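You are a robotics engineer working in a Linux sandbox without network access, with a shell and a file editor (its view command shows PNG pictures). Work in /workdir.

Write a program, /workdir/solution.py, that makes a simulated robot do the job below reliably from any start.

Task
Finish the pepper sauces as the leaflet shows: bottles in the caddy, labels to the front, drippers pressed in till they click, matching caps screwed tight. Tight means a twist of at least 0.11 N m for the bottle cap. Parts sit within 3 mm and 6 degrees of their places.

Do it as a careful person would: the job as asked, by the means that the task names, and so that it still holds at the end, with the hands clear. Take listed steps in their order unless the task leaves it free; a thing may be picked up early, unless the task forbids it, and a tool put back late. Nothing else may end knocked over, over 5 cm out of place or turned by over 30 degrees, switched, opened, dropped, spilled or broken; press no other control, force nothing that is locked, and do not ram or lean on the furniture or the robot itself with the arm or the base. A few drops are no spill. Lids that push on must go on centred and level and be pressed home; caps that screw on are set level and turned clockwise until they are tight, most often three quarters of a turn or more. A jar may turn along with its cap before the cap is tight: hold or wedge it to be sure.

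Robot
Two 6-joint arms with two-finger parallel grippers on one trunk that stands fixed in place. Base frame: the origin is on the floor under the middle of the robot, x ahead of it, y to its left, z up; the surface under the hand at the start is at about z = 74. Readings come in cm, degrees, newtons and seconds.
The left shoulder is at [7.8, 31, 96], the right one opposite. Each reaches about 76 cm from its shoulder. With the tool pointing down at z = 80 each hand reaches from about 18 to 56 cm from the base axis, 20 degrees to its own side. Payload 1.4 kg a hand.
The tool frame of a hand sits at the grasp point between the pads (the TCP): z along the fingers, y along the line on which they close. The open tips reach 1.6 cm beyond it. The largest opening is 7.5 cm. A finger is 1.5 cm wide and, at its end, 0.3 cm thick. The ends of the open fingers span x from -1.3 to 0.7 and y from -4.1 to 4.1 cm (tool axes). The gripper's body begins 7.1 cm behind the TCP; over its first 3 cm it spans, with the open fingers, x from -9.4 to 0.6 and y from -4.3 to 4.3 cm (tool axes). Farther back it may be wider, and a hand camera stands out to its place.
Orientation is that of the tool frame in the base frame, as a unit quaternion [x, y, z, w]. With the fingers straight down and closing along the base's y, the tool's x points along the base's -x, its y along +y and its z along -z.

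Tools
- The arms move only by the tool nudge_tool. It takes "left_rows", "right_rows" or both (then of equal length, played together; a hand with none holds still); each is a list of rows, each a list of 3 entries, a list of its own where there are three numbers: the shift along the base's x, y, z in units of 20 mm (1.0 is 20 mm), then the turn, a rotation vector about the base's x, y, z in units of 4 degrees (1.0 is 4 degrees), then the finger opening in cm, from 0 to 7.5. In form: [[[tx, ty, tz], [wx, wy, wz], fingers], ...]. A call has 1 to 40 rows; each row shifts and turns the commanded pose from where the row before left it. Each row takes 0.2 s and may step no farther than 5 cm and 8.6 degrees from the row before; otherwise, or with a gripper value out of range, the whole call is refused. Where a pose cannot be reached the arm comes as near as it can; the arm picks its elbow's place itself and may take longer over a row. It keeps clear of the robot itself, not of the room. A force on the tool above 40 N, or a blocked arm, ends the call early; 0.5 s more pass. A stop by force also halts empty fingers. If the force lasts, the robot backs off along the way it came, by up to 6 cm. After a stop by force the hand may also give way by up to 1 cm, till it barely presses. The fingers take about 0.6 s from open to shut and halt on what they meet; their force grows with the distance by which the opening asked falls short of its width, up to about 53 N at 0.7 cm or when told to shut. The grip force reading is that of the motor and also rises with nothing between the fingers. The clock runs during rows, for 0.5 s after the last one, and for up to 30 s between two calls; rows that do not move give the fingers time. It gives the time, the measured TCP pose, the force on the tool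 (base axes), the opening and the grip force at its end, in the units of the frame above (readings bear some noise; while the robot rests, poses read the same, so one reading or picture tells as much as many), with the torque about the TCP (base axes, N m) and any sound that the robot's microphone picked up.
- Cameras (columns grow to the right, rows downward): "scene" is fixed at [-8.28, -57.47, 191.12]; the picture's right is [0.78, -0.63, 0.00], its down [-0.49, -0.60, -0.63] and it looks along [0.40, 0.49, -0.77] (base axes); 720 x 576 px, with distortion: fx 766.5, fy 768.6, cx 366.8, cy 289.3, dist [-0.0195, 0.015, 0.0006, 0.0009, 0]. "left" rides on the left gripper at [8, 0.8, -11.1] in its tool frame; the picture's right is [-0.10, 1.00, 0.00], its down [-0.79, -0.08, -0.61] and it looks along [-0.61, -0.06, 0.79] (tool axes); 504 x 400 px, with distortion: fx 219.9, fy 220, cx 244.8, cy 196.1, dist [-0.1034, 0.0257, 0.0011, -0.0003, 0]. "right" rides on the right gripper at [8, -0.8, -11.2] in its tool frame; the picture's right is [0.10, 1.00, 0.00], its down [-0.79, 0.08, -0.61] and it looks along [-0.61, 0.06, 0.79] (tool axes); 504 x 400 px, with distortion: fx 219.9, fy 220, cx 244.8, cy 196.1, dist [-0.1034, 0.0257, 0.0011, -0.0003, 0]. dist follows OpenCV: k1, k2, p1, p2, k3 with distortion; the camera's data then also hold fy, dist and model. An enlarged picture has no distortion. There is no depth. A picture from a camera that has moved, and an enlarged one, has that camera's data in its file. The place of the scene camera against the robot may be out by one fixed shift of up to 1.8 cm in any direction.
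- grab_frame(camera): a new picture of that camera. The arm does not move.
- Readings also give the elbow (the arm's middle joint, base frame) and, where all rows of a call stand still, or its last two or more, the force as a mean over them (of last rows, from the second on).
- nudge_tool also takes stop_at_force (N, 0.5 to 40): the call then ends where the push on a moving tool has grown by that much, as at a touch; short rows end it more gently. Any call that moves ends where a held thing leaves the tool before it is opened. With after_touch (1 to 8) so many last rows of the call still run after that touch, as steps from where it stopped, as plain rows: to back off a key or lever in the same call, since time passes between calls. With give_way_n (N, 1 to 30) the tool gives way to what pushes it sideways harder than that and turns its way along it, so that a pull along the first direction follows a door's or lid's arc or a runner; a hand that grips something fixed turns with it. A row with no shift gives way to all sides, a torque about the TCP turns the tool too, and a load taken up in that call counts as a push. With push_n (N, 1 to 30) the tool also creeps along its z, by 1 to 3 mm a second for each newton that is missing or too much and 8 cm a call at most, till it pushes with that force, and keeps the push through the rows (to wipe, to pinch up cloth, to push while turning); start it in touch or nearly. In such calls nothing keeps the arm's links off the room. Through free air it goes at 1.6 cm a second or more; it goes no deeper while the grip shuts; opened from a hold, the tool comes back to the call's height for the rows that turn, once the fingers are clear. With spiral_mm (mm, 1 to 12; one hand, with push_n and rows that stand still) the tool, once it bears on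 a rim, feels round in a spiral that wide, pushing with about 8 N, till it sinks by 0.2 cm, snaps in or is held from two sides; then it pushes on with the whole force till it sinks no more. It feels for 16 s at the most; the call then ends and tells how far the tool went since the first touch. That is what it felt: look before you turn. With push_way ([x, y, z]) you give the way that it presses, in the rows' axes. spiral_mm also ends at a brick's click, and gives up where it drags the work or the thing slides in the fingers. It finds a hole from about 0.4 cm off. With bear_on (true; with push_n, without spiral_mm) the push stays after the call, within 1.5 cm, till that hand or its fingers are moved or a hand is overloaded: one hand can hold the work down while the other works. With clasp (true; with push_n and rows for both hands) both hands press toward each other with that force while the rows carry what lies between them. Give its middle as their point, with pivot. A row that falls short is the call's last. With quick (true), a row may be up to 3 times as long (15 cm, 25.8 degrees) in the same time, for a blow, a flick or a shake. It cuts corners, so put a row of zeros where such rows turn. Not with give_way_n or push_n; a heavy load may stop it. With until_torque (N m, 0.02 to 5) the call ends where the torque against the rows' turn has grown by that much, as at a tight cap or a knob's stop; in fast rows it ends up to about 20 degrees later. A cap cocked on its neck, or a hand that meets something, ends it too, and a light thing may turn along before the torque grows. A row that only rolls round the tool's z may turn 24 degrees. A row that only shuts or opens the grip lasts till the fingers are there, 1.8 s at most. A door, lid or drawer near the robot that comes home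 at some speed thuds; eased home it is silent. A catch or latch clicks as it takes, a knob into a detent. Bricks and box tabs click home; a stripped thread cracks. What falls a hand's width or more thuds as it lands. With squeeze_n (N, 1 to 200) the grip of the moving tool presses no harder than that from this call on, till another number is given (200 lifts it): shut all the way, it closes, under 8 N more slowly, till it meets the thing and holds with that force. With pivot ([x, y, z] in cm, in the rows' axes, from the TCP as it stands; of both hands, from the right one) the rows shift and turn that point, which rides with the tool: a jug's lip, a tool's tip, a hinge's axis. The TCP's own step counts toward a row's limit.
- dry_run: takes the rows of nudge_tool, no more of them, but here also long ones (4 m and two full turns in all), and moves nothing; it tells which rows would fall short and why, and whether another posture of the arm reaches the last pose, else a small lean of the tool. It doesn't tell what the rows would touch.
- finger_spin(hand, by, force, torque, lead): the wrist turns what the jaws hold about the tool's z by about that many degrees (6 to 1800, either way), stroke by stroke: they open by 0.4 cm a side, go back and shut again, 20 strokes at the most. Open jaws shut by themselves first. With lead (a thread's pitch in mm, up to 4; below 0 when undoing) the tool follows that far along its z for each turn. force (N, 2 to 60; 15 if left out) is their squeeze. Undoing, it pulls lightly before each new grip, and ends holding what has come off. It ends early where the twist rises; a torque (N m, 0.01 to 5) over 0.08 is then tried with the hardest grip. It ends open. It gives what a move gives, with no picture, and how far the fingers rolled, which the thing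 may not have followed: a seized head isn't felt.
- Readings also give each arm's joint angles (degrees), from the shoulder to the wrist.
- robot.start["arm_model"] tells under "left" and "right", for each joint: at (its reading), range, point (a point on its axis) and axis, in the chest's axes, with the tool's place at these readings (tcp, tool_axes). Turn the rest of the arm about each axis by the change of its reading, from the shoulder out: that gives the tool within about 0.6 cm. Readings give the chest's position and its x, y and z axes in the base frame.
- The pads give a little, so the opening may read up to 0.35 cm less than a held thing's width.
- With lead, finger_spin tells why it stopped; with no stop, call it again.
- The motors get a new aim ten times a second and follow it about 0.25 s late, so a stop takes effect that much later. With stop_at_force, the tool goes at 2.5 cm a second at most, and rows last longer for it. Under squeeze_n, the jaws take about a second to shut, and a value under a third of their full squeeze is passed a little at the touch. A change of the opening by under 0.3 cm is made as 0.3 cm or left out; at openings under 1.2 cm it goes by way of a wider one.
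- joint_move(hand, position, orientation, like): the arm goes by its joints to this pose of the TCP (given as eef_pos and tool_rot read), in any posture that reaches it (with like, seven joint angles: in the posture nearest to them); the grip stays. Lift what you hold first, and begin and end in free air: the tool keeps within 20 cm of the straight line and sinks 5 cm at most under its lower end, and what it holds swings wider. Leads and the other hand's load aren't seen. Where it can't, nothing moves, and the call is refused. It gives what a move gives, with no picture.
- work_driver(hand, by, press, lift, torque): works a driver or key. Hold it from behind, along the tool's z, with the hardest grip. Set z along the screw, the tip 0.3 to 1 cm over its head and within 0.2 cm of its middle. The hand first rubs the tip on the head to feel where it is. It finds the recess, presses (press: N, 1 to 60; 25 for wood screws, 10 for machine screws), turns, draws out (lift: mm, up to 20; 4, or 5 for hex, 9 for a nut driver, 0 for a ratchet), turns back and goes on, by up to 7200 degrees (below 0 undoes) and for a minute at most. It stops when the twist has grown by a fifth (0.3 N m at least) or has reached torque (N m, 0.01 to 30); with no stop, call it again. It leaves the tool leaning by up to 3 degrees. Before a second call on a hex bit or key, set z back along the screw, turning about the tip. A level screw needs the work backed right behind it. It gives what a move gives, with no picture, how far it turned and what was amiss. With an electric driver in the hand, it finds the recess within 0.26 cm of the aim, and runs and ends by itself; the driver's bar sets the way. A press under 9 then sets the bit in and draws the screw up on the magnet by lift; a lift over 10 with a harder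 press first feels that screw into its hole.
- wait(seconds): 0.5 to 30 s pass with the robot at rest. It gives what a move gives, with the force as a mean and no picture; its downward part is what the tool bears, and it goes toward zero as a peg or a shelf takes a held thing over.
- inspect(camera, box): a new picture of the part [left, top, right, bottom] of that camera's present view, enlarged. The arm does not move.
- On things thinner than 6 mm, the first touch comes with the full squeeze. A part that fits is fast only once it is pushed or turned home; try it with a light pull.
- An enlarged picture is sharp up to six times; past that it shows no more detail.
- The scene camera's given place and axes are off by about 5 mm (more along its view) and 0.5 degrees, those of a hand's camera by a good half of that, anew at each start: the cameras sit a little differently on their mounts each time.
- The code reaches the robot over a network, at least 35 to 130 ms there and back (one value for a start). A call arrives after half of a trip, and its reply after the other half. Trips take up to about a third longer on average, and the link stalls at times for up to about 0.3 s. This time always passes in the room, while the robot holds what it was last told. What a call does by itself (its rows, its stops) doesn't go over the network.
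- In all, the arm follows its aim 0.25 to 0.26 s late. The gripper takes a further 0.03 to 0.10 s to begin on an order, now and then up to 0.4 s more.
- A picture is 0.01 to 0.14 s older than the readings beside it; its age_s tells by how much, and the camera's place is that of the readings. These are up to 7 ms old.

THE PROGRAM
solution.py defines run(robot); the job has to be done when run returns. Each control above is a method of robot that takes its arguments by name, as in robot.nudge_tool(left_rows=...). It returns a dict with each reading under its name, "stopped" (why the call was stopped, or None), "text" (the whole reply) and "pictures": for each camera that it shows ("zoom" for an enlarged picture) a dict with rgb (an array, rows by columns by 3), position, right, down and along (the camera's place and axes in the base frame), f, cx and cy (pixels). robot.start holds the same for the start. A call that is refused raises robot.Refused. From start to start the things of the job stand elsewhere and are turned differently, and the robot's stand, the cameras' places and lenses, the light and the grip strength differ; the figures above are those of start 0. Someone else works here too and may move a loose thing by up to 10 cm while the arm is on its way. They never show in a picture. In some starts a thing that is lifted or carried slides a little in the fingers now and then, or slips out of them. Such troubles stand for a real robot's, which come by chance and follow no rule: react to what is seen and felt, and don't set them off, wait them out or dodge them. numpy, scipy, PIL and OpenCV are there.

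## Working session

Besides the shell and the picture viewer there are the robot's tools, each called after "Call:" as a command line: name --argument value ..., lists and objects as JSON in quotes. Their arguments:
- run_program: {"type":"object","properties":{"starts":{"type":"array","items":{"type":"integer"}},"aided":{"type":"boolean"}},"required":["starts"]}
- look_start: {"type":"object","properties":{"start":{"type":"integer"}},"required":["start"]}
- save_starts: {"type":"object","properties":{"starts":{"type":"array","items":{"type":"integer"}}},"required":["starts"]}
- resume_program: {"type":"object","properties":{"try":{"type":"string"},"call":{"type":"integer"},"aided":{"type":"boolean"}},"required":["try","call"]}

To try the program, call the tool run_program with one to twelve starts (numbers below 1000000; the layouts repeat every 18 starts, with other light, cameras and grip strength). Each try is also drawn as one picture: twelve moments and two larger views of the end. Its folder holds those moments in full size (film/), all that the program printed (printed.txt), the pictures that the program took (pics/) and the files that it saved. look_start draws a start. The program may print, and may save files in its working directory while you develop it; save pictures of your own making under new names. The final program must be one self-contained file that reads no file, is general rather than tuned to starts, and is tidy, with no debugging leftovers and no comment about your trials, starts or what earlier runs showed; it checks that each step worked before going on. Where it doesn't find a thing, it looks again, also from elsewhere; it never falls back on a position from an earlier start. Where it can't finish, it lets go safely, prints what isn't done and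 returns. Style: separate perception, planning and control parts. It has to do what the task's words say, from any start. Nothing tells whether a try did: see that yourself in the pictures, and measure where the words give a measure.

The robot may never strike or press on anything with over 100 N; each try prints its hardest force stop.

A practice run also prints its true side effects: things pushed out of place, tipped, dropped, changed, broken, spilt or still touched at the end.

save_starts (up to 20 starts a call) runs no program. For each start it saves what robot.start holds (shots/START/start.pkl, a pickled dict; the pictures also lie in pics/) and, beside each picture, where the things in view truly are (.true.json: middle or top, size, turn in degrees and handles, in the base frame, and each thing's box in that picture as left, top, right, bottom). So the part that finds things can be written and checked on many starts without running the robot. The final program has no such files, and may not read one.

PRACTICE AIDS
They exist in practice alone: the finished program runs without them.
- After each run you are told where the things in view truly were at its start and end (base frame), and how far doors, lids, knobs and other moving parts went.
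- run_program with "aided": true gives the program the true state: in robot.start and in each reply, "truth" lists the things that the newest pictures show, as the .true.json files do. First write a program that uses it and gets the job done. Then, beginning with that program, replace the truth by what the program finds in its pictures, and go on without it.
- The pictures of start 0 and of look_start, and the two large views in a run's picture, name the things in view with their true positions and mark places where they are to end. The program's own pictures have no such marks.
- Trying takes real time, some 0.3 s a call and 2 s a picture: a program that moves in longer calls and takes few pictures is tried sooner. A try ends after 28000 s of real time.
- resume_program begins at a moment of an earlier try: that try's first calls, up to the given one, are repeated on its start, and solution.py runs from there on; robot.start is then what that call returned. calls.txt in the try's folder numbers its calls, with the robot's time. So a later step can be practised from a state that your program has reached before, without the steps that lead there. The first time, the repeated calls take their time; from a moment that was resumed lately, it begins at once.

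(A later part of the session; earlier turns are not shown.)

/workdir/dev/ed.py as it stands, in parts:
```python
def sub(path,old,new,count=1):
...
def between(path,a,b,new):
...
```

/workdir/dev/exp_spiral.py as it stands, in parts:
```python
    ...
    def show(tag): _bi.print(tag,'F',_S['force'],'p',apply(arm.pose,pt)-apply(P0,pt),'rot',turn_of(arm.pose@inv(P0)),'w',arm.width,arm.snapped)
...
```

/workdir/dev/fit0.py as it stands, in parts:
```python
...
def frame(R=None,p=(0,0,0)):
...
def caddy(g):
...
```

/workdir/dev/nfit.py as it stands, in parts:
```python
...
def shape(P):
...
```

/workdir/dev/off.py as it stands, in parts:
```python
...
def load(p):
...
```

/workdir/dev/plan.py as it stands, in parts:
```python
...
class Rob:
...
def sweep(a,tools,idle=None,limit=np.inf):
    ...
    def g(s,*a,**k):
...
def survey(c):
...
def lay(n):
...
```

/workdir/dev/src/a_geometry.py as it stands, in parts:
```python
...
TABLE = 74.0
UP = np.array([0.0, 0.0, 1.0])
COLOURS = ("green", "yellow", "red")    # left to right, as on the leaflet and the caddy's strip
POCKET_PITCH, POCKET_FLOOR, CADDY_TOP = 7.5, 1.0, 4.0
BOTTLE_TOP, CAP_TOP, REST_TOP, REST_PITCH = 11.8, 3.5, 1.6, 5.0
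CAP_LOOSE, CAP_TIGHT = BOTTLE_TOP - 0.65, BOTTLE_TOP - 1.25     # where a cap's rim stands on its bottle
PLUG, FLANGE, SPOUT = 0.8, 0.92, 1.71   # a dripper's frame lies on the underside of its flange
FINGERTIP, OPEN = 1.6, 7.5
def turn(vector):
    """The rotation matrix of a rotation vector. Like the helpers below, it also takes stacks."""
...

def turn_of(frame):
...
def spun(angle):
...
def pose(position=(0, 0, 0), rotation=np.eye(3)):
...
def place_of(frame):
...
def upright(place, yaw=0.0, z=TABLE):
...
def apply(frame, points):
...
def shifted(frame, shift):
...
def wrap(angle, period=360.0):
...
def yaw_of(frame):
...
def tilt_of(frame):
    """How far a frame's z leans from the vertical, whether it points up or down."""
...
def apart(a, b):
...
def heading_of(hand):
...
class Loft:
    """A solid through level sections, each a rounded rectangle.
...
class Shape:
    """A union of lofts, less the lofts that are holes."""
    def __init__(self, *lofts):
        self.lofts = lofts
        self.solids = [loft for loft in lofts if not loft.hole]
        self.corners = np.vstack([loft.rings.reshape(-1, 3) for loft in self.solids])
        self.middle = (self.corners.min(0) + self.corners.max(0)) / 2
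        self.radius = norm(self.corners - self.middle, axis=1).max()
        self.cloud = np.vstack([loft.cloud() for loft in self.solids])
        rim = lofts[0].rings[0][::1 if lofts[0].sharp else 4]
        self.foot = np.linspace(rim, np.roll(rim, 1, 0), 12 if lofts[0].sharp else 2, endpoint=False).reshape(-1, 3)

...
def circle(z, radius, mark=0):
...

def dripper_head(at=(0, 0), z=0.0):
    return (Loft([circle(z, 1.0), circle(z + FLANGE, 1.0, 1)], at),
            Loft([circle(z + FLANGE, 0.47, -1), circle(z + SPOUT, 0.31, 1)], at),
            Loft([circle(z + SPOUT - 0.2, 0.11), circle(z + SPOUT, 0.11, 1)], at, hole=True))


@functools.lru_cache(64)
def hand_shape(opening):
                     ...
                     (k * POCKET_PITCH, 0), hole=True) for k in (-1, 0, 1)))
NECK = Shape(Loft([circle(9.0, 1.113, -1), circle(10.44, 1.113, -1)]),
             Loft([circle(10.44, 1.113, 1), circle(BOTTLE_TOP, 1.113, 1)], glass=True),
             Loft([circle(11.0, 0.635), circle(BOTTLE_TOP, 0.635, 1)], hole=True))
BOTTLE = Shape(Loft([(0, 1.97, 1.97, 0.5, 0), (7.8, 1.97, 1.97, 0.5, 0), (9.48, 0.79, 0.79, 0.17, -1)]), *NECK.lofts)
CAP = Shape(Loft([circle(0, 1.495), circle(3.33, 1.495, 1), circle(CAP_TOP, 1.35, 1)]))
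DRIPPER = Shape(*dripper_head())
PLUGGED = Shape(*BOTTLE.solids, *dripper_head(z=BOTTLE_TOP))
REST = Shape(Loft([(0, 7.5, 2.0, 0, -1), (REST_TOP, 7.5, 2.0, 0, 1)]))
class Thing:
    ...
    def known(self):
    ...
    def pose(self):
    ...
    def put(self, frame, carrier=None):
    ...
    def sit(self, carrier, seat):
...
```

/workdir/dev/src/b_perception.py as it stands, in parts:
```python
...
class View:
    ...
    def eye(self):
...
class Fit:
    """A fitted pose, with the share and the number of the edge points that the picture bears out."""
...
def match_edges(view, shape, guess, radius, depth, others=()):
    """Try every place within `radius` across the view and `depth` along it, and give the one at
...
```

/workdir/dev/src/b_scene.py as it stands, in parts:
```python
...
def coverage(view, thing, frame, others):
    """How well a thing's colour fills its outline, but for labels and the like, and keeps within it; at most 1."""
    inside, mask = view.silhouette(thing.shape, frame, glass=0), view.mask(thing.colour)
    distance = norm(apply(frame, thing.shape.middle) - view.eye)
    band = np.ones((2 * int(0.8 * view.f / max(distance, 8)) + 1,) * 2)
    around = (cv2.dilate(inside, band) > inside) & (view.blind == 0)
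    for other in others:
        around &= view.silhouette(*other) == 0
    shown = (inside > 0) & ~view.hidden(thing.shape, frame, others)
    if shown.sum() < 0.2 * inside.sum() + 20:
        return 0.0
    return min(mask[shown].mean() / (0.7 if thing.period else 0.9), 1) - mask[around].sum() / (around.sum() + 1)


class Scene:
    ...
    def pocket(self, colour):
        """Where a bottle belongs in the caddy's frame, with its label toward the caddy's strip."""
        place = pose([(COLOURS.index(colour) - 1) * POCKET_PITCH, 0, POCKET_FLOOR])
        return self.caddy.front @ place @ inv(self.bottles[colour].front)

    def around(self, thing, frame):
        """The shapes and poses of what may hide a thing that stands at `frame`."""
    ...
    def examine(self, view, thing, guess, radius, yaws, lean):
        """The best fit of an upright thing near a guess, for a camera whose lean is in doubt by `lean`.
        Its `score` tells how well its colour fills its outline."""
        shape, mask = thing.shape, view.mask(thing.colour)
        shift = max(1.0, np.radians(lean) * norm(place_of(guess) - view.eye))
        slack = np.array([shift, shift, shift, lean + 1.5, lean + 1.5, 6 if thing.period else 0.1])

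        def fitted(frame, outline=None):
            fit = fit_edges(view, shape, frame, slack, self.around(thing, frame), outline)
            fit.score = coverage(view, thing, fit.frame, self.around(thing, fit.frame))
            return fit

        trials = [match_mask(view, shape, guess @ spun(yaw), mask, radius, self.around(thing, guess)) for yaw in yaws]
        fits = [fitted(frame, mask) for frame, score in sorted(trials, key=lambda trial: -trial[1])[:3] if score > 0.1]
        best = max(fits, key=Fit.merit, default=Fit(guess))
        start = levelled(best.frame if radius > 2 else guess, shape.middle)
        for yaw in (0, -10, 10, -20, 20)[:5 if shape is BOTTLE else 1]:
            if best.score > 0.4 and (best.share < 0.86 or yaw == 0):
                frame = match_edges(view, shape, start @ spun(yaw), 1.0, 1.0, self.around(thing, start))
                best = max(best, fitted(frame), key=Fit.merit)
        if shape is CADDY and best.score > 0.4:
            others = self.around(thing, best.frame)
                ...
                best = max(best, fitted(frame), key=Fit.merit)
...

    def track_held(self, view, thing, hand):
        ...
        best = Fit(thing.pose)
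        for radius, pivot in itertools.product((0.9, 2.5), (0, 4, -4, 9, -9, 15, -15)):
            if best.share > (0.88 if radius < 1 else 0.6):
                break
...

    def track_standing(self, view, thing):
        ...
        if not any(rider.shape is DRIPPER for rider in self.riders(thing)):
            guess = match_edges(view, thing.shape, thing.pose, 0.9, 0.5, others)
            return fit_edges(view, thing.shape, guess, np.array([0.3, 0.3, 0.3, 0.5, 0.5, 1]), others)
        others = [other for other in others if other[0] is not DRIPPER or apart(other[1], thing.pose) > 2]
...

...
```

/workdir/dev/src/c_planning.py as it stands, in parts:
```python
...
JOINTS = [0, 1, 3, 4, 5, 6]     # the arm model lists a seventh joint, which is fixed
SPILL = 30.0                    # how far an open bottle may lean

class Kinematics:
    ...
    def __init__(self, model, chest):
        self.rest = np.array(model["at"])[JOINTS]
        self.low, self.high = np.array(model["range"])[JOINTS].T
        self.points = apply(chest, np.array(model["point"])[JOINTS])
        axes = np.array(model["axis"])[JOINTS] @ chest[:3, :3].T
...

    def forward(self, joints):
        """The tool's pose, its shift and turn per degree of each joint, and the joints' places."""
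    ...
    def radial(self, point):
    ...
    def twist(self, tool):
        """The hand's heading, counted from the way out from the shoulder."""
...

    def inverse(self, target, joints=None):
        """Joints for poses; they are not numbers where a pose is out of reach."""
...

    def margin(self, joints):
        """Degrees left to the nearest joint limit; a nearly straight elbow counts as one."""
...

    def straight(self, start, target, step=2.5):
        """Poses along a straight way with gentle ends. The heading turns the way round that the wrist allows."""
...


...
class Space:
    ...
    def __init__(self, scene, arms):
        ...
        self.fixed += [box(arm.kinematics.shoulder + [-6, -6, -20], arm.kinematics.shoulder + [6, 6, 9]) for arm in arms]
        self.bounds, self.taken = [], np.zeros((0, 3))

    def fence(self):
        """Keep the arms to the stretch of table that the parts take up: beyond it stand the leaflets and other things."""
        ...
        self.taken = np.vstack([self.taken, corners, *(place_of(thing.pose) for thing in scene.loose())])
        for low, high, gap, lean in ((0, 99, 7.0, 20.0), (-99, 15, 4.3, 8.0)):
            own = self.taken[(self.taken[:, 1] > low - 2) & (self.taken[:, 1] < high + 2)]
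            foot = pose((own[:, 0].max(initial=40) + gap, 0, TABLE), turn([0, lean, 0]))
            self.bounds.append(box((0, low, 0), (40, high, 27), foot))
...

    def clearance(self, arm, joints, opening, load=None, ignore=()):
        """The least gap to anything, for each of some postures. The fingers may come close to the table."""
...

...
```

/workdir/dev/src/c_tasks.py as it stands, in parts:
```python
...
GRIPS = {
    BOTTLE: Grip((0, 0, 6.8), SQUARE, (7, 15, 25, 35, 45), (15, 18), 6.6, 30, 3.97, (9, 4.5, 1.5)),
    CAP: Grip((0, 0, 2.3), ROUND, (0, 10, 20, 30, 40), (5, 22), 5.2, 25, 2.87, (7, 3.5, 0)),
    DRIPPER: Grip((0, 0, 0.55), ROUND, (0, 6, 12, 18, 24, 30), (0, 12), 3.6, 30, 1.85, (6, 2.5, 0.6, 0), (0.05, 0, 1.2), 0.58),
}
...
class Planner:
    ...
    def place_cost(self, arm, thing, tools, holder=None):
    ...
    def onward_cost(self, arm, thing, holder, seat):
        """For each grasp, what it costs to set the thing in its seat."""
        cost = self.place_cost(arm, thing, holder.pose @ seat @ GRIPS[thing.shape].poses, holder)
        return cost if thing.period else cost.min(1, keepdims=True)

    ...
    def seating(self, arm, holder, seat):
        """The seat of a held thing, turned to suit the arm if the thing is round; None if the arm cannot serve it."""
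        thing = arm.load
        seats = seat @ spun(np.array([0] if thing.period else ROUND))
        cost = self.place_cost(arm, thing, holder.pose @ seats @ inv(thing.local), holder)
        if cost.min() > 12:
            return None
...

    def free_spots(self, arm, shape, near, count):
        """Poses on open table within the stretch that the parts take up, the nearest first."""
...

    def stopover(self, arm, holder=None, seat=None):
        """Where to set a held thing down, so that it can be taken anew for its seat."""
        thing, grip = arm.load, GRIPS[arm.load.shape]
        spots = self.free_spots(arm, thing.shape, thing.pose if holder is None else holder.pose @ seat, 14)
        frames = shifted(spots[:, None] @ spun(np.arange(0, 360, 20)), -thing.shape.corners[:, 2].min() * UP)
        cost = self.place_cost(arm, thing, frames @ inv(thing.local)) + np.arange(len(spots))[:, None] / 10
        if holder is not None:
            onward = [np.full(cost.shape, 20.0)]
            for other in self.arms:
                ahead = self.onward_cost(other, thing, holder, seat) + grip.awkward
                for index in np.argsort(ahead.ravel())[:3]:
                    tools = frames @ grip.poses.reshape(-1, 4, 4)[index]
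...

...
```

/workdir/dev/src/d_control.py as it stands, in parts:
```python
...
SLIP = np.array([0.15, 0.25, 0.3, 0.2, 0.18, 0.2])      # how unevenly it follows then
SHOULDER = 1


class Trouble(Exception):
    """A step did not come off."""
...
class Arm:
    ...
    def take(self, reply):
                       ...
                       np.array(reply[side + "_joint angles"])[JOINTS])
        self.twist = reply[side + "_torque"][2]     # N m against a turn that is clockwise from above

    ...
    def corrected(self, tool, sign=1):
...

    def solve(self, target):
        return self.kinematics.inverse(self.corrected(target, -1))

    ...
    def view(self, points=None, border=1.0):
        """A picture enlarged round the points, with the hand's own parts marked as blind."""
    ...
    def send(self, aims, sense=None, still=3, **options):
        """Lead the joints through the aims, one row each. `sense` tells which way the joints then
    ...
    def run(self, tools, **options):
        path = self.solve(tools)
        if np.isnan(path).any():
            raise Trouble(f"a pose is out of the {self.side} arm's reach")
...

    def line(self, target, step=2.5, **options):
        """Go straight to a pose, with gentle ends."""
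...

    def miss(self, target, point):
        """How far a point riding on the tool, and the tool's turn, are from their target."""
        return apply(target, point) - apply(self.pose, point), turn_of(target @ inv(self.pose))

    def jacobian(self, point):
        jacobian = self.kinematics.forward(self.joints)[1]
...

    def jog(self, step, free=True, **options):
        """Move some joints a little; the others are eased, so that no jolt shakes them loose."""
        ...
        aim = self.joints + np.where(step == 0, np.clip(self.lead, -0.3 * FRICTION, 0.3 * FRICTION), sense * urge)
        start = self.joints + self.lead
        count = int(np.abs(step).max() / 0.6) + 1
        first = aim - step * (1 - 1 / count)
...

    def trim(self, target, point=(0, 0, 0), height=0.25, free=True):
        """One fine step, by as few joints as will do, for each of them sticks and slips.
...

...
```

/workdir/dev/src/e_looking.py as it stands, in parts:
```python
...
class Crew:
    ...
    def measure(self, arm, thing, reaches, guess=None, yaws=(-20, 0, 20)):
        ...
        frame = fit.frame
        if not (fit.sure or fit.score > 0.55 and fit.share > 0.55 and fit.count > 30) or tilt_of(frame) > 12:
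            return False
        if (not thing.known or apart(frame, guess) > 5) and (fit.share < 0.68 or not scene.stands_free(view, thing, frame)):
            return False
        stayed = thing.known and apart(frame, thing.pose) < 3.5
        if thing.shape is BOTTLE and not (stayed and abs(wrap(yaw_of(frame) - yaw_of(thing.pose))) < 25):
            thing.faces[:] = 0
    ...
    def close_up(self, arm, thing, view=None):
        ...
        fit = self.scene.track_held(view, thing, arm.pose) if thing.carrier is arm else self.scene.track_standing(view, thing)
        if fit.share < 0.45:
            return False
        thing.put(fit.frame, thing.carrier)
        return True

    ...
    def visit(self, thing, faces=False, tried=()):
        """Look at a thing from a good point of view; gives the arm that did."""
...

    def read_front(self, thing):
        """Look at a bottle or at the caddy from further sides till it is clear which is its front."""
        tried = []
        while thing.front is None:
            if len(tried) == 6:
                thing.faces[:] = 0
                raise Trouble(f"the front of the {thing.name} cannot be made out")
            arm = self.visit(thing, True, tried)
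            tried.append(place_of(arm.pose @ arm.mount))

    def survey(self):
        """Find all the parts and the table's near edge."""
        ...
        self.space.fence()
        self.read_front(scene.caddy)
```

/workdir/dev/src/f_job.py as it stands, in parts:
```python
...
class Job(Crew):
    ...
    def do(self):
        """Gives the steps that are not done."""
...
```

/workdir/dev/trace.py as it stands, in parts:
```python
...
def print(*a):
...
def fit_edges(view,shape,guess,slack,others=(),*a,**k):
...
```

```bash
cd /workdir/dev; cat plan.py; cat ed.py; python3 -c "
import pickle; L=pickle.load(open('lay.pkl','rb')); print(type(L)); print(L[6])"
```

```text
# offline: run the job's logic with a perfect arm and perfect perception
import sys,time
exec(open('/workdir/dev/off.py').read())
LAY=pickle.load(open('/workdir/dev/lay.pkl','rb'))
EDGE=pickle.load(open('/workdir/dev/edge.pkl','rb'))
LAY[11].append(dict(name='bottle cap',centre=[45,-32,75.7],yaw=0))
class Ref(Exception): pass
class Rob:
    Refused=Ref
    def __init__(s,n): s.start=pickle.load(open('/workdir/shots/%d/start.pkl'%n,'rb'))
def setj(a,j): a.joints=np.array(j); a.read=a.kinematics.forward(a.joints)[0]
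def follow(a,path,free=True,**o):
    if 'stop_at_force' in o and a.load is not None and a.load.shape is DRIPPER: a.snapped=True; return False
    setj(a,path[-1]); N['moves']+=1; N['rows']+=len(path); return True
def jog(a,step,free=True,**o): setj(a,a.joints+step); return True
def sweep(a,tools,idle=None,limit=np.inf):
    a.run(tools); tight=False
    if idle is not None: N['turn']+=4*len(tools); tight=N['turn']>720
    if tight: N['turn']=0
    return [len(tools)-1],[0.3*tight]
def grip(a,opening,squeeze=None):
    a.opening=a.width=float(opening)
    if opening==0: a.width=N['want']
    return a.width
Arm.follow,Arm.jog,Arm.sweep,Arm.grip=follow,jog,sweep,grip
Arm.relax=lambda a:None; Arm.view=lambda a,*x:None; Arm.calibrate=lambda a:True
def measure(c,arm,thing,*a,**k):
    for r in c.scene.things:
        if r.seated and r.base is thing: r.local=r.seat
    return True
Crew.measure=measure; Crew.close_up=lambda *a,**k:True
def wrapf(cls,name,pre=None,post=None):
    f=getattr(cls,name)
    def g(s,*a,**k):
        if pre: pre(s,*a,**k)
        r=f(s,*a,**k)
        if post: post(s,r,*a,**k)
        return r
    setattr(cls,name,g)
def pre_app(s,arm,thing,grip,grasp):
    N['want']=grip.width; T=thing.pose@grasp
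    N['log'].append('%s%s t%.0f w%.0f r%.0f'%(arm.side[0].upper(),''.join(w[0] for w in thing.name.split()),tilt_of(T),arm.kinematics.twist(T),arm.kinematics.distance(place_of(T))) if thing.shape is not DRIPPER else arm.side[0].upper()+'d t%.0f'%tilt_of(T))
wrapf(Job,'approach',pre_app)
wrapf(Job,'put_down',lambda s,*a:N['log'].append('DOWN'))
wrapf(Job,'slide',None,lambda s,r,T:N['log'].append('SLIDE>%.0f,%.0f,%.0f s%.1f'%(*place_of(T)[:2],yaw_of(T),s.planner.strain(T)) if r else '-'))
def post_st(s,r,cap): N['want']=2.9; N['log'].append(r and '%s%.0ft%d'%(r[0].side[0],r[2][0]-r[2][-1],r[1]) or 'NOSTROKE')
wrapf(Planner,'stroke',None,post_st)
wrapf(Planner,'shove',None,lambda s,r,A,T,tol,ig:tol==0.45 or N['log'].append(r and 'PUSH%s%d>%.2f'%(r[0].side[0],len(r[3]),misfit(s.scene.caddy.pose@r[3][-1],T)) or 'NOPUSH'))
def survey(c):
    sc=c.scene; L=N['lay']; g=lambda n:[t for t in L if n in t['name']]
    P=lambda t:upright(t['centre'],t['yaw'])
    sc.caddy.put(P(g('caddy')[0])); sc.caddy.faces[0]=1
    for col,t in zip(COLOURS,g('sauce bottle')): sc.bottles[col].put(P(t)); sc.bottles[col].faces[0]=1
    for col,t in zip(COLOURS,g('cap')): sc.caps[col].put(P(t))
    d=[t for t in L if t['name']=='dripper']; sc.rest.put(upright(np.mean([t['centre'] for t in d],0),d[0]['yaw']))
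    N['log'].append('s%.1f'%c.planner.strain(sc.caddy.pose)); sc.near_edge=min(min(apply(t.pose,t.shape.foot)[:,0].min() for t in sc.loose())-1,EDGE[n%18]+3)
    c.space.fence()
    for a in c.arms: c.travel(a,a.parking)
Crew.survey=survey
def lay(n):
    import copy
    L=copy.deepcopy(LAY[n%18])
    if n>=18:
        r=np.random.default_rng(n); b=[t for t in L if 'sauce bottle' in t['name']]
        cs=[t['centre'] for t in b]
        for t,k in zip(b,r.permutation(3)): t['yaw']=r.uniform(-180,180); t['centre']=cs[k]
    return L
for n in map(int,sys.argv[1:]):
    N=dict(moves=0,rows=0,turn=0,log=[],lay=lay(n)); t0=time.time(); msgs=[]
    _p=print; print=lambda *a:msgs.append(str(a[-1]))
    try: und=Job(Rob(n%18)).do()
    except Exception as e: und=[1]; msgs.append(repr(e))
    print=_p
    print(n,'OK' if not und else 'FAIL %d'%len(und),'%.0fs'%(time.time()-t0),'|'.join(k if c==1 else '%s*%d'%(k,c) for k,c in((k,len(list(g))) for k,g in itertools.groupby(N['log']))),sorted(set(msgs)),flush=True)
def sub(path,old,new,count=1):
    p='/workdir/dev/'+(path if '/' in path or path.endswith('.py') else 'src/'+path+'.py'); s=open(p).read()
    assert old in s,('missing',path,old[:60]); open(p,'w').write(s.replace(old,new) if count==0 else s.replace(old,new,count))
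def between(path,a,b,new):
    p='/workdir/dev/'+(path if path.endswith('.py') else 'src/'+path+'.py'); s=open(p).read()
    i=s.index(a); j=s.index(b,i+1) if b else len(s); open(p,'w').write(s[:i]+new+s[j:])
<class 'dict'>
[{'name': 'sauce caddy', 'centre': [35.2, 5.5, 76.0], 'size': [23.6, 8.0, 4.0], 'yaw': -69.0, 'tilt': 0, 'foot_top_z': [74.0, 78.0], 'box': [171, 94, 331, 202]}, {'name': 'pepper sauce bottle', 'centre': [49.8, 19.5, 79.9], 'size': [4.0, 4.0, 11.8], 'yaw': -41.0, 'tilt': 0, 'foot_top_z': [74.0, 85.8]}, {'name': 'pepper sauce bottle', 'centre': [37.6, 36.2, 79.9], 'size': [4.0, 4.0, 11.8], 'yaw': -53.0, 'tilt': 0, 'foot_top_z': [74.0, 85.8], 'box': [410, 135, 484, 196]}, {'name': 'pepper sauce bottle', 'centre': [22.0, 11.9, 79.9], 'size': [4.0, 4.0, 11.8], 'yaw': -103.0, 'tilt': 0, 'foot_top_z': [74.0, 85.8], 'box': [272, 35, 324, 85]}, {'name': 'dripper', 'centre': [20.6, -19.7, 76.0], 'size': [2.0, 2.0, 2.5], 'yaw': -55.0, 'tilt': 0, 'foot_top_z': [74.8, 77.3], 'box': [44, 66, 64, 84]}, {'name': 'bottle cap', 'centre': [41.4, -31.2, 75.7], 'size': [3.0, 3.0, 3.5], 'yaw': -146.0, 'tilt': 0, 'foot_top_z': [74.0, 77.5], 'box': [54, 185, 80, 208]}, {'name': 'dripper', 'centre': [23.5, -23.8, 76.0], 'size': [2.0, 2.0, 2.5], 'yaw': -55.0, 'tilt': 0, 'foot_top_z': [74.8, 77.3], 'box': [31, 92, 51, 109]}, {'name': 'bottle cap', 'centre': [32.7, -23.2, 75.7], 'size': [3.0, 3.0, 3.5], 'yaw': 95.0, 'tilt': 0, 'foot_top_z': [74.0, 77.5], 'box': [64, 141, 94, 167]}, {'name': 'dripper', 'centre': [26.4, -27.9, 76.0], 'size': [2.0, 2.0, 2.5], 'yaw': -55.0, 'tilt': 0, 'foot_top_z': [74.8, 77.3], 'box': [21, 115, 39, 130]}, {'name': 'bottle cap', 'centre': [34.6, -14.4, 75.7], 'size': [3.0, 3.0, 3.5], 'yaw': -95.0, 'tilt': 0, 'foot_top_z': [74.0, 77.5], 'box': [117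, 146, 143, 172]}, {'name': 'dripper rest', 'centre': [23.5, -23.8, 74.8], 'size': [15.0, 4.0, 1.6], 'yaw': -55.0, 'tilt': 0, 'foot_top_z': [74.0, 75.6], 'box': [14, 45, 86, 140]}, {'name': 'leaflet', 'centre': [66.6, -17.0, 87.3], 'size': [42.0, 19.3, 26.5], 'yaw': 90.0, 'tilt': 0, 'foot_top_z': [74.0, 100.5], 'box': [36, 231, 254, 380]}]
```

```bash
cd /workdir/dev; cp -r src src_old6; cat > d114.py <<'EOF'
import sys; sys.argv=['x']
exec(open('plan.py').read())
n=6; N=dict(moves=0,rows=0,turn=0,log=[],lay=lay(6))
j=Job(Rob(6)); j.survey(); sc=j.scene
sc.bottles['green'].put(upright([50.74,19.02],47.5)); j.space.fence()
for c in ('yellow','red'): sc.bottles[c].sit(sc.caddy,sc.pocket(c))
a=j.arms[0]; g=GRIPS[BOTTLE]; t=sc.bottles['green']; tools=t.pose@g.poses
print(wrap(heading_of(tools[0])))
for back in (0,9):
    T=tools@pose([0,0,-back]); q=a.solve(T)
    print('back',back,'margin\n',a.kinematics.margin(q).round(0).T)
    ok=~np.isnan(q).any(-1); gaps=np.full(ok.shape,np.nan); gaps[ok]=j.space.clearance(a,q[ok],g.opening,ignore=(t,)); print(gaps.T)
print(a.kinematics.low,a.kinematics.high); print(a.solve(tools)[:,3])
EOF
python3 d114.py
```

```text
[  47.5  137.5 -132.5  -42.5]
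back 0 margin
 [[ 32.  39.  47.  54.  46.]
 [-90. -90. -90. -90. -90.]
 [  2. -90. -90. -90. -90.]
 [ 34.  47.  62.  69.  59.]]
[[-1.19 -2.29 -4.67 -6.26 -4.46]
 [  nan   nan   nan   nan   nan]
 [-4.12   nan   nan   nan   nan]
 [-5.05 -4.05 -2.84 -1.52 -0.13]]
back 9 margin
 [[ 16.  23.  31.  38.  42.]
 [-90. -90. -90. -90. -90.]
 [  0. -90. -90. -90. -90.]
 [ 18.  33.  49.  65.  52.]]
[[-1.77 -2.89 -2.91 -2.83 -2.15]
 [  nan   nan   nan   nan   nan]
 [-2.78   nan   nan   nan   nan]
 [-2.94 -1.33  0.54  3.63  5.63]]
[-148.  -88.    2.  -88.    2. -118.] [173. 118. 175.  88. 178. 118.]
[[ 15.11  52.78  66.57  54.43  86.78 -27.21]
 [ 13.74  45.59  79.74  41.44  82.84 -27.93]
 [ 11.84  38.65  93.59  25.91  77.55 -28.24]
 [  9.77  33.72 105.52  10.25  71.94 -27.76]
 [  7.6   30.99 115.89  -6.25  66.14 -26.25]]
```

```bash
cd /workdir/dev; python3 - <<'EOF'
import pickle,glob,json,numpy as np
L=pickle.load(open('lay.pkl','rb'))
for n in range(18):
    T={}
    for f in glob.glob('/workdir/shots/%d/pics/*.true.json'%n):
        j=json.load(open(f)); 
        for t in (j if isinstance(j,list) else j.get('things',j)):
            if t['name']=='leaflet': T[tuple(t['centre'])]=t
    P=[t for t in L[n] if any(k in t['name'] for k in('bottle','caddy','rest'))]
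    s=' '.join('(%.0f,%.0f,%d: front %.0f y %.0f..%.0f)'%(*t['centre'][:2],t['yaw'],t['centre'][0]-t['size'][1]/2,t['centre'][1]-t['size'][0]/2,t['centre'][1]+t['size'][0]/2) for t in T.values())
    print(n,'xmax y<4: %.0f, 4..17: %.0f, 17..25: %.0f, >25: %.0f'%tuple(max([t['centre'][0] for t in P if a<=t['centre'][1]<b],default=0) for a,b in((-99,4),(4,17),(17,25),(25,99))),s)
EOF
```

```text
0 xmax y<4: 66, 4..17: 53, 17..25: 61, >25: 56 
1 xmax y<4: 67, 4..17: 59, 17..25: 0, >25: 49 
2 xmax y<4: 58, 4..17: 31, 17..25: 54, >25: 34 (72,-17,90: front 62 y -38..4)
3 xmax y<4: 52, 4..17: 40, 17..25: 0, >25: 49 
4 xmax y<4: 42, 4..17: 39, 17..25: 42, >25: 23 (62,-17,90: front 52 y -38..4) (60,34,-82: front 51 y 12..54)
5 xmax y<4: 62, 4..17: 57, 17..25: 0, >25: 52 
6 xmax y<4: 41, 4..17: 35, 17..25: 50, >25: 38 (67,-17,90: front 57 y -38..4)
7 xmax y<4: 61, 4..17: 0, 17..25: 55, >25: 57 
8 xmax y<4: 67, 4..17: 56, 17..25: 0, >25: 56 
9 xmax y<4: 54, 4..17: 52, 17..25: 0, >25: 0 (72,-27,90: front 62 y -48..-6) (71,21,-96: front 61 y -0..42)
10 xmax y<4: 57, 4..17: 49, 17..25: 38, >25: 42 (67,29,-83: front 58 y 8..50)
11 xmax y<4: 59, 4..17: 48, 17..25: 0, >25: 43 
12 xmax y<4: 49, 4..17: 48, 17..25: 50, >25: 0 (72,-27,90: front 62 y -48..-6)
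13 xmax y<4: 56, 4..17: 0, 17..25: 45, >25: 45 (72,-17,90: front 62 y -38..4)
14 xmax y<4: 66, 4..17: 47, 17..25: 0, >25: 59 
15 xmax y<4: 42, 4..17: 36, 17..25: 0, >25: 41 (62,42,-89: front 53 y 21..63) (67,-7,90: front 57 y -28..14)
16 xmax y<4: 51, 4..17: 45, 17..25: 0, >25: 43 (67,-22,90: front 57 y -43..-1)
17 xmax y<4: 58, 4..17: 54, 17..25: 32, >25: 39 
```

```bash
cd /workdir/dev; cat > ed1.py <<'EOF'
exec(open('/workdir/dev/ed.py').read())
# ---- geometry
sub('a_geometry','PLUG, FLANGE, SPOUT = 0.8, 0.92, 1.71 ','PLUG, FLANGE, SPOUT = 0.81, 0.93, 1.75')
between('a_geometry','def dripper_head(','@functools.lru_cache','''def dripper_head(z=0.0):
    return (Loft([circle(z, 0.99), circle(z + FLANGE, 1.0, 1), circle(z + 1.09, 0.51)]),
            Loft([circle(z + 1.09, 0.51, -1), circle(z + SPOUT, 0.305, 1)]),
            Loft([circle(z + SPOUT - 0.2, 0.12), circle(z + SPOUT, 0.12, 1)], hole=True))


''')
between('a_geometry','NECK = Shape(','BOTTLE = Shape','''NECK = Shape(Loft([circle(9.0, 1.095, -1), circle(10.41, 1.107, -1)]),
             Loft([circle(10.41, 1.107, 1), circle(11.735, 1.113, 1), circle(BOTTLE_TOP, 1.075)], glass=True),
             Loft([circle(11.0, 0.647), circle(11.75, 0.647, 1), circle(BOTTLE_TOP, 0.9)], hole=True))
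''')
sub('a_geometry','DRIPPER = Shape(*dripper_head())\nPLUGGED = Shape(*BOTTLE.solids, *dripper_head(z=BOTTLE_TOP))','''DRIPPER_HEAD = Shape(*dripper_head())
DRIPPER = Shape(*dripper_head(), Loft([circle(-PLUG, 0.507), circle(-0.65, 0.64), circle(0, 0.64, -1)]))
PLUGGED = Shape(*BOTTLE.solids, *dripper_head(BOTTLE_TOP))''')
sub('a_geometry','''        self.radius = norm(''','''        self.bottom = self.corners[:, 2].min() * UP
        self.radius = norm(''')
# ---- scene
sub('b_scene','''    if shown.sum() < 0.2 * inside.sum() + 20:
        return 0.0
''','''    if shown.sum() < 0.2 * inside.sum() + 20:
        return 0.5 if thing.known and apart(frame, thing.pose) < 1.5 else 0.0
''')
sub('b_scene','''    """How well a thing's colour fills its outline, but for labels and the like, and keeps within it; at most 1."""''','''    """How well a thing's colour fills its outline, but for labels and the like, and keeps within it; at most 1.
    A thing that is mostly hidden gets the benefit of the doubt where it is known to be."""''')
sub('b_scene','''        best = max(fits, key=Fit.merit, default=Fit(guess))
        start =''','''        best = max(fits, key=Fit.merit, default=Fit(guess))
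        if thing.known and radius < 5 and not best.sure:
            best = max(best, fitted(match_edges(view, shape, guess, 1.5, 1.0, self.around(thing, guess))), key=Fit.merit)
        start =''')
sub('b_scene','(0, 4, -4, 9, -9, 15, -15)):\n            if best.share > (0.88 if radius < 1 else 0.6):','(0, 4, -4, 9, -9, 15, -15, 23, -23, 32, -32)):\n            if best.share > (0.88 if radius < 1 and abs(pivot) < 20 else 0.7):')
sub('b_scene','''            guess = match_edges(view, thing.shape, thing.pose, 0.9, 0.5, others)
            return fit_edges(view, thing.shape, guess,''','''            shape = DRIPPER_HEAD if thing.shape is DRIPPER else thing.shape
            guess = match_edges(view, shape, thing.pose, 0.9, 0.5, others)
            return fit_edges(view, shape, guess,''')
sub('b_scene','''        """Where a bottle belongs in the caddy's frame, with its label toward the caddy's strip."""
        place = pose([(COLOURS.index(colour) - 1) * POCKET_PITCH, 0, POCKET_FLOOR])
        return self.caddy.front @ place @ inv(self.bottles[colour].front)''','''        """Where a bottle belongs in the caddy's frame, with its label toward the caddy's strip; None till the label is found."""
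        place, front = pose([(COLOURS.index(colour) - 1) * POCKET_PITCH, 0, POCKET_FLOOR]), self.bottles[colour].front
        return None if front is None else self.caddy.front @ place @ inv(front)''')
# ---- kinematics and space
sub('c_planning','''        self.low, self.high = np.array(model["range"])[JOINTS].T
''','''        self.low, self.high = np.array(model["range"], float)[JOINTS].T
        self.low[ELBOW] += 10       # a nearly straight elbow is of no use
''')
sub('c_planning','SPILL = 30.0 ','SHOULDER, ELBOW = 1, 2\nSPILL = 30.0 ')
between('c_planning','    def inverse(self','    def straight(','''    def inverse(self, target, joints=None, slack=0.002):
        """Joints for poses. They are not numbers where a pose is missed by more than `slack` cm, or ten times as many degrees."""
        if joints is None:
            joints = np.tile(self.rest, (*target.shape[:-2], 1))
            joints[..., 0] += self.axes[0, 2] * (self.radial(place_of(target)) - self.radial(place_of(self.tool)))
            joints[..., 5] += self.axes[5, 2] * (self.twist(target) - self.twist(self.tool))
        scale = np.array([1, 1, 1, 0.1, 0.1, 0.1])
        for _ in range(20):
            tool, jacobian, _ = self.forward(joints)
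            error = scale * np.concatenate([place_of(target - tool), turn_of(target @ inv(tool))], -1)
            miss = norm(error, axis=-1, keepdims=True)
            if miss.max() < 0.002:
                break
            back = jacobian.swapaxes(-1, -2) * scale
            pull = (back @ error[..., None])[..., 0]
            back = back * np.where(pull > 0, joints < self.high, joints > self.low)[..., None]
            step = np.linalg.solve(back @ back.swapaxes(-1, -2) + 2e-5 * np.eye(6), back @ error[..., None])[..., 0]
            joints = np.clip(joints + step * 25 / np.maximum(np.abs(step).max(-1, keepdims=True), 25), self.low, self.high)
        return np.where(miss < slack, joints, np.nan)

    def margin(self, joints):
        """Degrees left to the nearest joint limit."""
        return np.nan_to_num(np.minimum(joints - self.low, self.high - joints).min(-1), nan=-90.0)

''')
sub('c_planning','self.bounds, self.taken = [], np.zeros((0, 3))','self.bounds, self.taken, self.leeway = [], np.zeros((0, 3)), 0.0')
sub('c_planning','''        for low, high, gap, lean in ((0, 99, 7.0, 20.0), (-99, 15, 4.3, 8.0)):
            own = self.taken[(self.taken[:, 1] > low - 2) & (self.taken[:, 1] < high + 2)]
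            foot = pose((own[:, 0].max(initial=40) + gap, 0, TABLE), turn([0, lean, 0]))''','''        for low, high, beside, gap, lean in ((0, 99, 2, 7.0, 20.0), (-99, 5, 4, 4.3, 8.0), (-99, 15, 12, 4.3, 8.0)):
            own = self.taken[(self.taken[:, 1] > low - beside) & (self.taken[:, 1] < high + beside)]
            foot = pose((own[:, 0].max(initial=40) + gap + self.leeway, 0, TABLE), turn([0, lean, 0]))''')
sub('c_planning','''    def clearance(self''','''    def widen(self):
        """Venture a little farther out, where the fence leaves no way to do the job."""
        self.leeway = min(self.leeway + 1.0, 3.0)
        self.fence()

    def clearance(self''')
# ---- control
sub('d_control','SHOULDER = 1\n','STIFFNESS = np.array([80, 80, 80, 10, 10, 10])          # N m for each radian that a joint yields\n')
sub('d_control','''        self.twist = reply[side + "_torque"][2]     # N m against a turn that is clockwise from above''','''        self.force = np.array(reply[side + "_force"])
        self.twist = reply[side + "_torque"][2]     # N m against a turn that is clockwise from above''')
sub('d_control','''    def solve(self, target):
        return self.kinematics.inverse(self.corrected(target, -1))''','''    def solve(self, target, slack=0.002):
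        return self.kinematics.inverse(self.corrected(target, -1), slack=slack)''')
sub('d_control','''        path = self.solve(tools)
        if np.isnan''','''        path = self.solve(tools, 0.8)
        if np.isnan''')
between('d_control','    def miss(self','    def jacobian(','''    def miss(self, target, point):
        """How far a point riding on the tool, and the tool's turn, are from their target."""
        return np.r_[apply(target, point) - apply(self.pose, point), turn_of(target @ inv(self.pose))]

''')
sub('d_control','''        start = self.joints + self.lead
        count =''','''        count =''')
between('d_control','    def trim(self','    def sweep(','''    def trim(self, target, point, weights, free):
        """One fine step, by as few joints as will do, for each of them sticks and slips."""
        jacobian, wanted = weights @ self.jacobian(point), weights @ self.miss(target, point)
        choices = []
        for used in itertools.product((False, True), repeat=6):
            step, used = np.zeros(6), np.array(used)
            step[used] = np.linalg.lstsq(jacobian[:, used], wanted, rcond=None)[0]
            if used.any():
                choices.append((norm(jacobian @ step - wanted) ** 2 + norm(jacobian * SLIP * used) ** 2, step))
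        self.jog(min(choices, key=lambda choice: choice[0])[1], free)

    def settle(self, target, point=(0, 0, 0), across=0.08, height=0.25, tries=8, free=True, way=-UP):
        """Trim till the readings put the point within `height` of its level, and within `across` of the line that
        runs through its target along `way`. Tells whether they do."""
        weights = np.diag([1, 1, across / height, 0.045, 0.045, 0.045])
        weights[:2, 2] = way[:2]
        for left in range(tries, -1, -1):
            miss = self.miss(target, point)
            if norm((weights @ miss)[:2]) < across and abs(miss[2]) < height and norm(miss[3:]) < 2.0:
                return True
            if left == 0 or norm(miss[:3]) > 3 or norm(miss[3:]) > 12:
                break
            self.trim(target, point, weights, free)
        return False

    def reach(self, target, point=(0, 0, 0), **tolerances):
        """Go slowly to a pose that is near, and settle there."""
        miss = self.miss(target, point)
        if (norm(miss[:3]) > 0.6 or norm(miss[3:]) > 4) and not self.line(target, 1.0, stop_at_force=25):
            raise Trouble(f"the {self.side} hand has met something")
        return self.settle(target, point, **tolerances)

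    def arc(self, point):
        """Where a point riding on the tool goes for each cm that the shoulder alone lowers it."""
        way = self.jacobian(point)[:3, SHOULDER]
        return way / -way[2]

    def dip(self, depth, point):
        """The step of the shoulder that lowers a point. With the other joints at rest, its path is a sure one."""
        return np.eye(6)[SHOULDER] * -depth / self.jacobian(point)[2, SHOULDER]

    def sink(self, depth, point):
        """Lower gently by the shoulder, till that depth is made good or something holds the tool up."""
        goal = self.pose[2, 3] - depth
        self.jog(self.dip(min(depth, 0.6), point), free=False)
        for _ in range(9):
            before = self.pose[2, 3]
            if before > goal + 0.1:
                self.send([self.joints + self.lead + self.dip(min(0.55, before - goal + 0.1), point)])
            if self.pose[2, 3] <= goal + 0.1 or (before - self.pose[2, 3] < 0.15 and self.force[2] > 6.5) or self.force[2] > 12:
                break

    def give(self, force, point):
        """How far the joints yield while a point riding on the tool exerts a force."""
        return np.degrees(np.degrees(force @ self.jacobian(point)[:3]) / 100 / STIFFNESS)

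    def press(self, point):
        """Press straight down, harder and harder, till something clicks. Each joint is led by just what it yields,
        so that the hand neither tips nor strays."""
        start = self.joints
        for force in range(6, 31, 3):
            if not self.snapped and self.force[2] < 32:
                self.send([start + self.give(-force * UP, point)], still=2)
        return self.snapped

    def push(self, tools):
        """Push something light along with the fingertips, a step at a time. Each aim makes up for what the joints
        yielded before, so that the tips keep their height."""
        path, way = self.solve(tools, 0.5), place_of(tools[1] - tools[0])
        lead = self.give(5 * way / norm(way) + UP, FINGERTIP * UP)
        for joints in path[~np.isnan(path.cumsum(0)[:, 0])]:
            if not self.send([joints + lead], still=2, stop_at_force=20) or norm(self.force) > 20:
                raise Trouble(f"the {self.side} hand cannot push any farther")
            lead += 0.6 * (joints - self.joints)

''')
# ---- planner
sub('c_tasks','''        """For each grasp, what it costs to set the thing in its seat."""
''','''        """For each grasp, what it costs to set the thing in its seat, if that is known."""
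        if seat is None:
            return np.zeros((1, 1))
''')
sub('c_tasks','''        """The seat of a held thing, turned to suit the arm if the thing is round; None if the arm cannot serve it."""
        thing = arm.load
''','''        """The seat of a held thing, turned to suit the arm if the thing is round; None if the arm cannot serve it."""
        if seat is None:
            return None
        thing = arm.load
''')
between('c_tasks','    def stopover(','            onward = [','''    def stopover(self, arm, holder=None, seat=None):
        """Where to set a held thing down, so that it can be taken anew for its seat, or so that more of its sides show."""
        thing, grip = arm.load, GRIPS[arm.load.shape]
        spots = self.free_spots(arm, thing.shape, thing.pose if seat is None else holder.pose @ seat, 14)
        frames = shifted(spots[:, None] @ spun(np.arange(0, 360, 20)), -thing.shape.bottom)
        cost = self.place_cost(arm, thing, frames @ inv(thing.local)) + np.arange(len(spots))[:, None] / 10
        for side in np.flatnonzero(thing.faces > -0.5) if thing.period and thing.front is None else ():
            away = yaw_of(frames) + side * thing.period - 90 - arm.kinematics.radial(place_of(frames))
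            cost += 4 * np.clip(np.cos(np.radians(away)), -0.2, 0.4)
        if seat is not None:
''')
# ---- looking
sub('e_looking','''        if not (fit.sure or fit.score > 0.55 and fit.share > 0.55 and fit.count > 30) or tilt_of(frame) > 12:
            return False
''','''        if not (fit.sure or fit.score > 0.55 and fit.share > 0.55 and fit.count > 30) or tilt_of(frame) > 12:
            return False
        leeway = (0.08 if fit.sure else 0.04) * norm(place_of(frame) - view.eye) + 3 * np.sqrt(arm.doubt[5, 5])
        if abs(frame[2, 3] - TABLE) > leeway:
            return False
''')
sub('e_looking','''        if fit.share < 0.45:
            return False
''','''        if fit.share < 0.45 or (thing.seated and apart(fit.frame, thing.carrier.pose @ thing.seat) > 0.9):
            return False
''')
between('e_looking','    def read_front(','    def survey(','''    def read_front(self, thing):
        """Look at a bottle or at the caddy from further sides, to make out which is its front. Tells whether that is clear."""
        tried = []
        while thing.front is None and len(tried) < 4:
            arm = self.visit(thing, True, tried)
            tried.append(place_of(arm.pose @ arm.mount))
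        if thing.front is None and (thing.faces.max() < -0.5 or thing.faces.max() > 0.5):
            thing.faces[:] = 0
        return thing.front is not None

''')
sub('e_looking','''        self.read_front(scene.caddy)
''','''        if not self.read_front(scene.caddy):
            raise Trouble("the front of the caddy cannot be made out")
''')
EOF
python3 ed1.py && grep -n "\.miss(" src/*.py trace.py | cut -c1-140
```

```text
src/d_control.py:214:        jacobian, wanted = weights @ self.jacobian(point), weights @ self.miss(target, point)
src/d_control.py:229:            miss = self.miss(target, point)
src/d_control.py:239:        miss = self.miss(target, point)
trace.py:68:_wrap(Crew,'travel',lambda s,r,arm,T:arm.side[0]+' '+_hp(T)+' miss %s'%arm.miss(T,np.zeros(3))[0])
trace.py:69:_wrap(Arm,'settle',lambda s,r,T,point=(0,0,0),**k:'' if r else 'missed %s %s'%s.miss(T,np.array(point,float)))
trace.py:71:_wrap(Arm,'sweep',lambda s,r,T,*a,**k:'%d %s miss %s %s F %s'%(r[0][-1],' '.join('%.0f'%(100*t) for t in r[1]),*s.miss(T[r[0][-1
```

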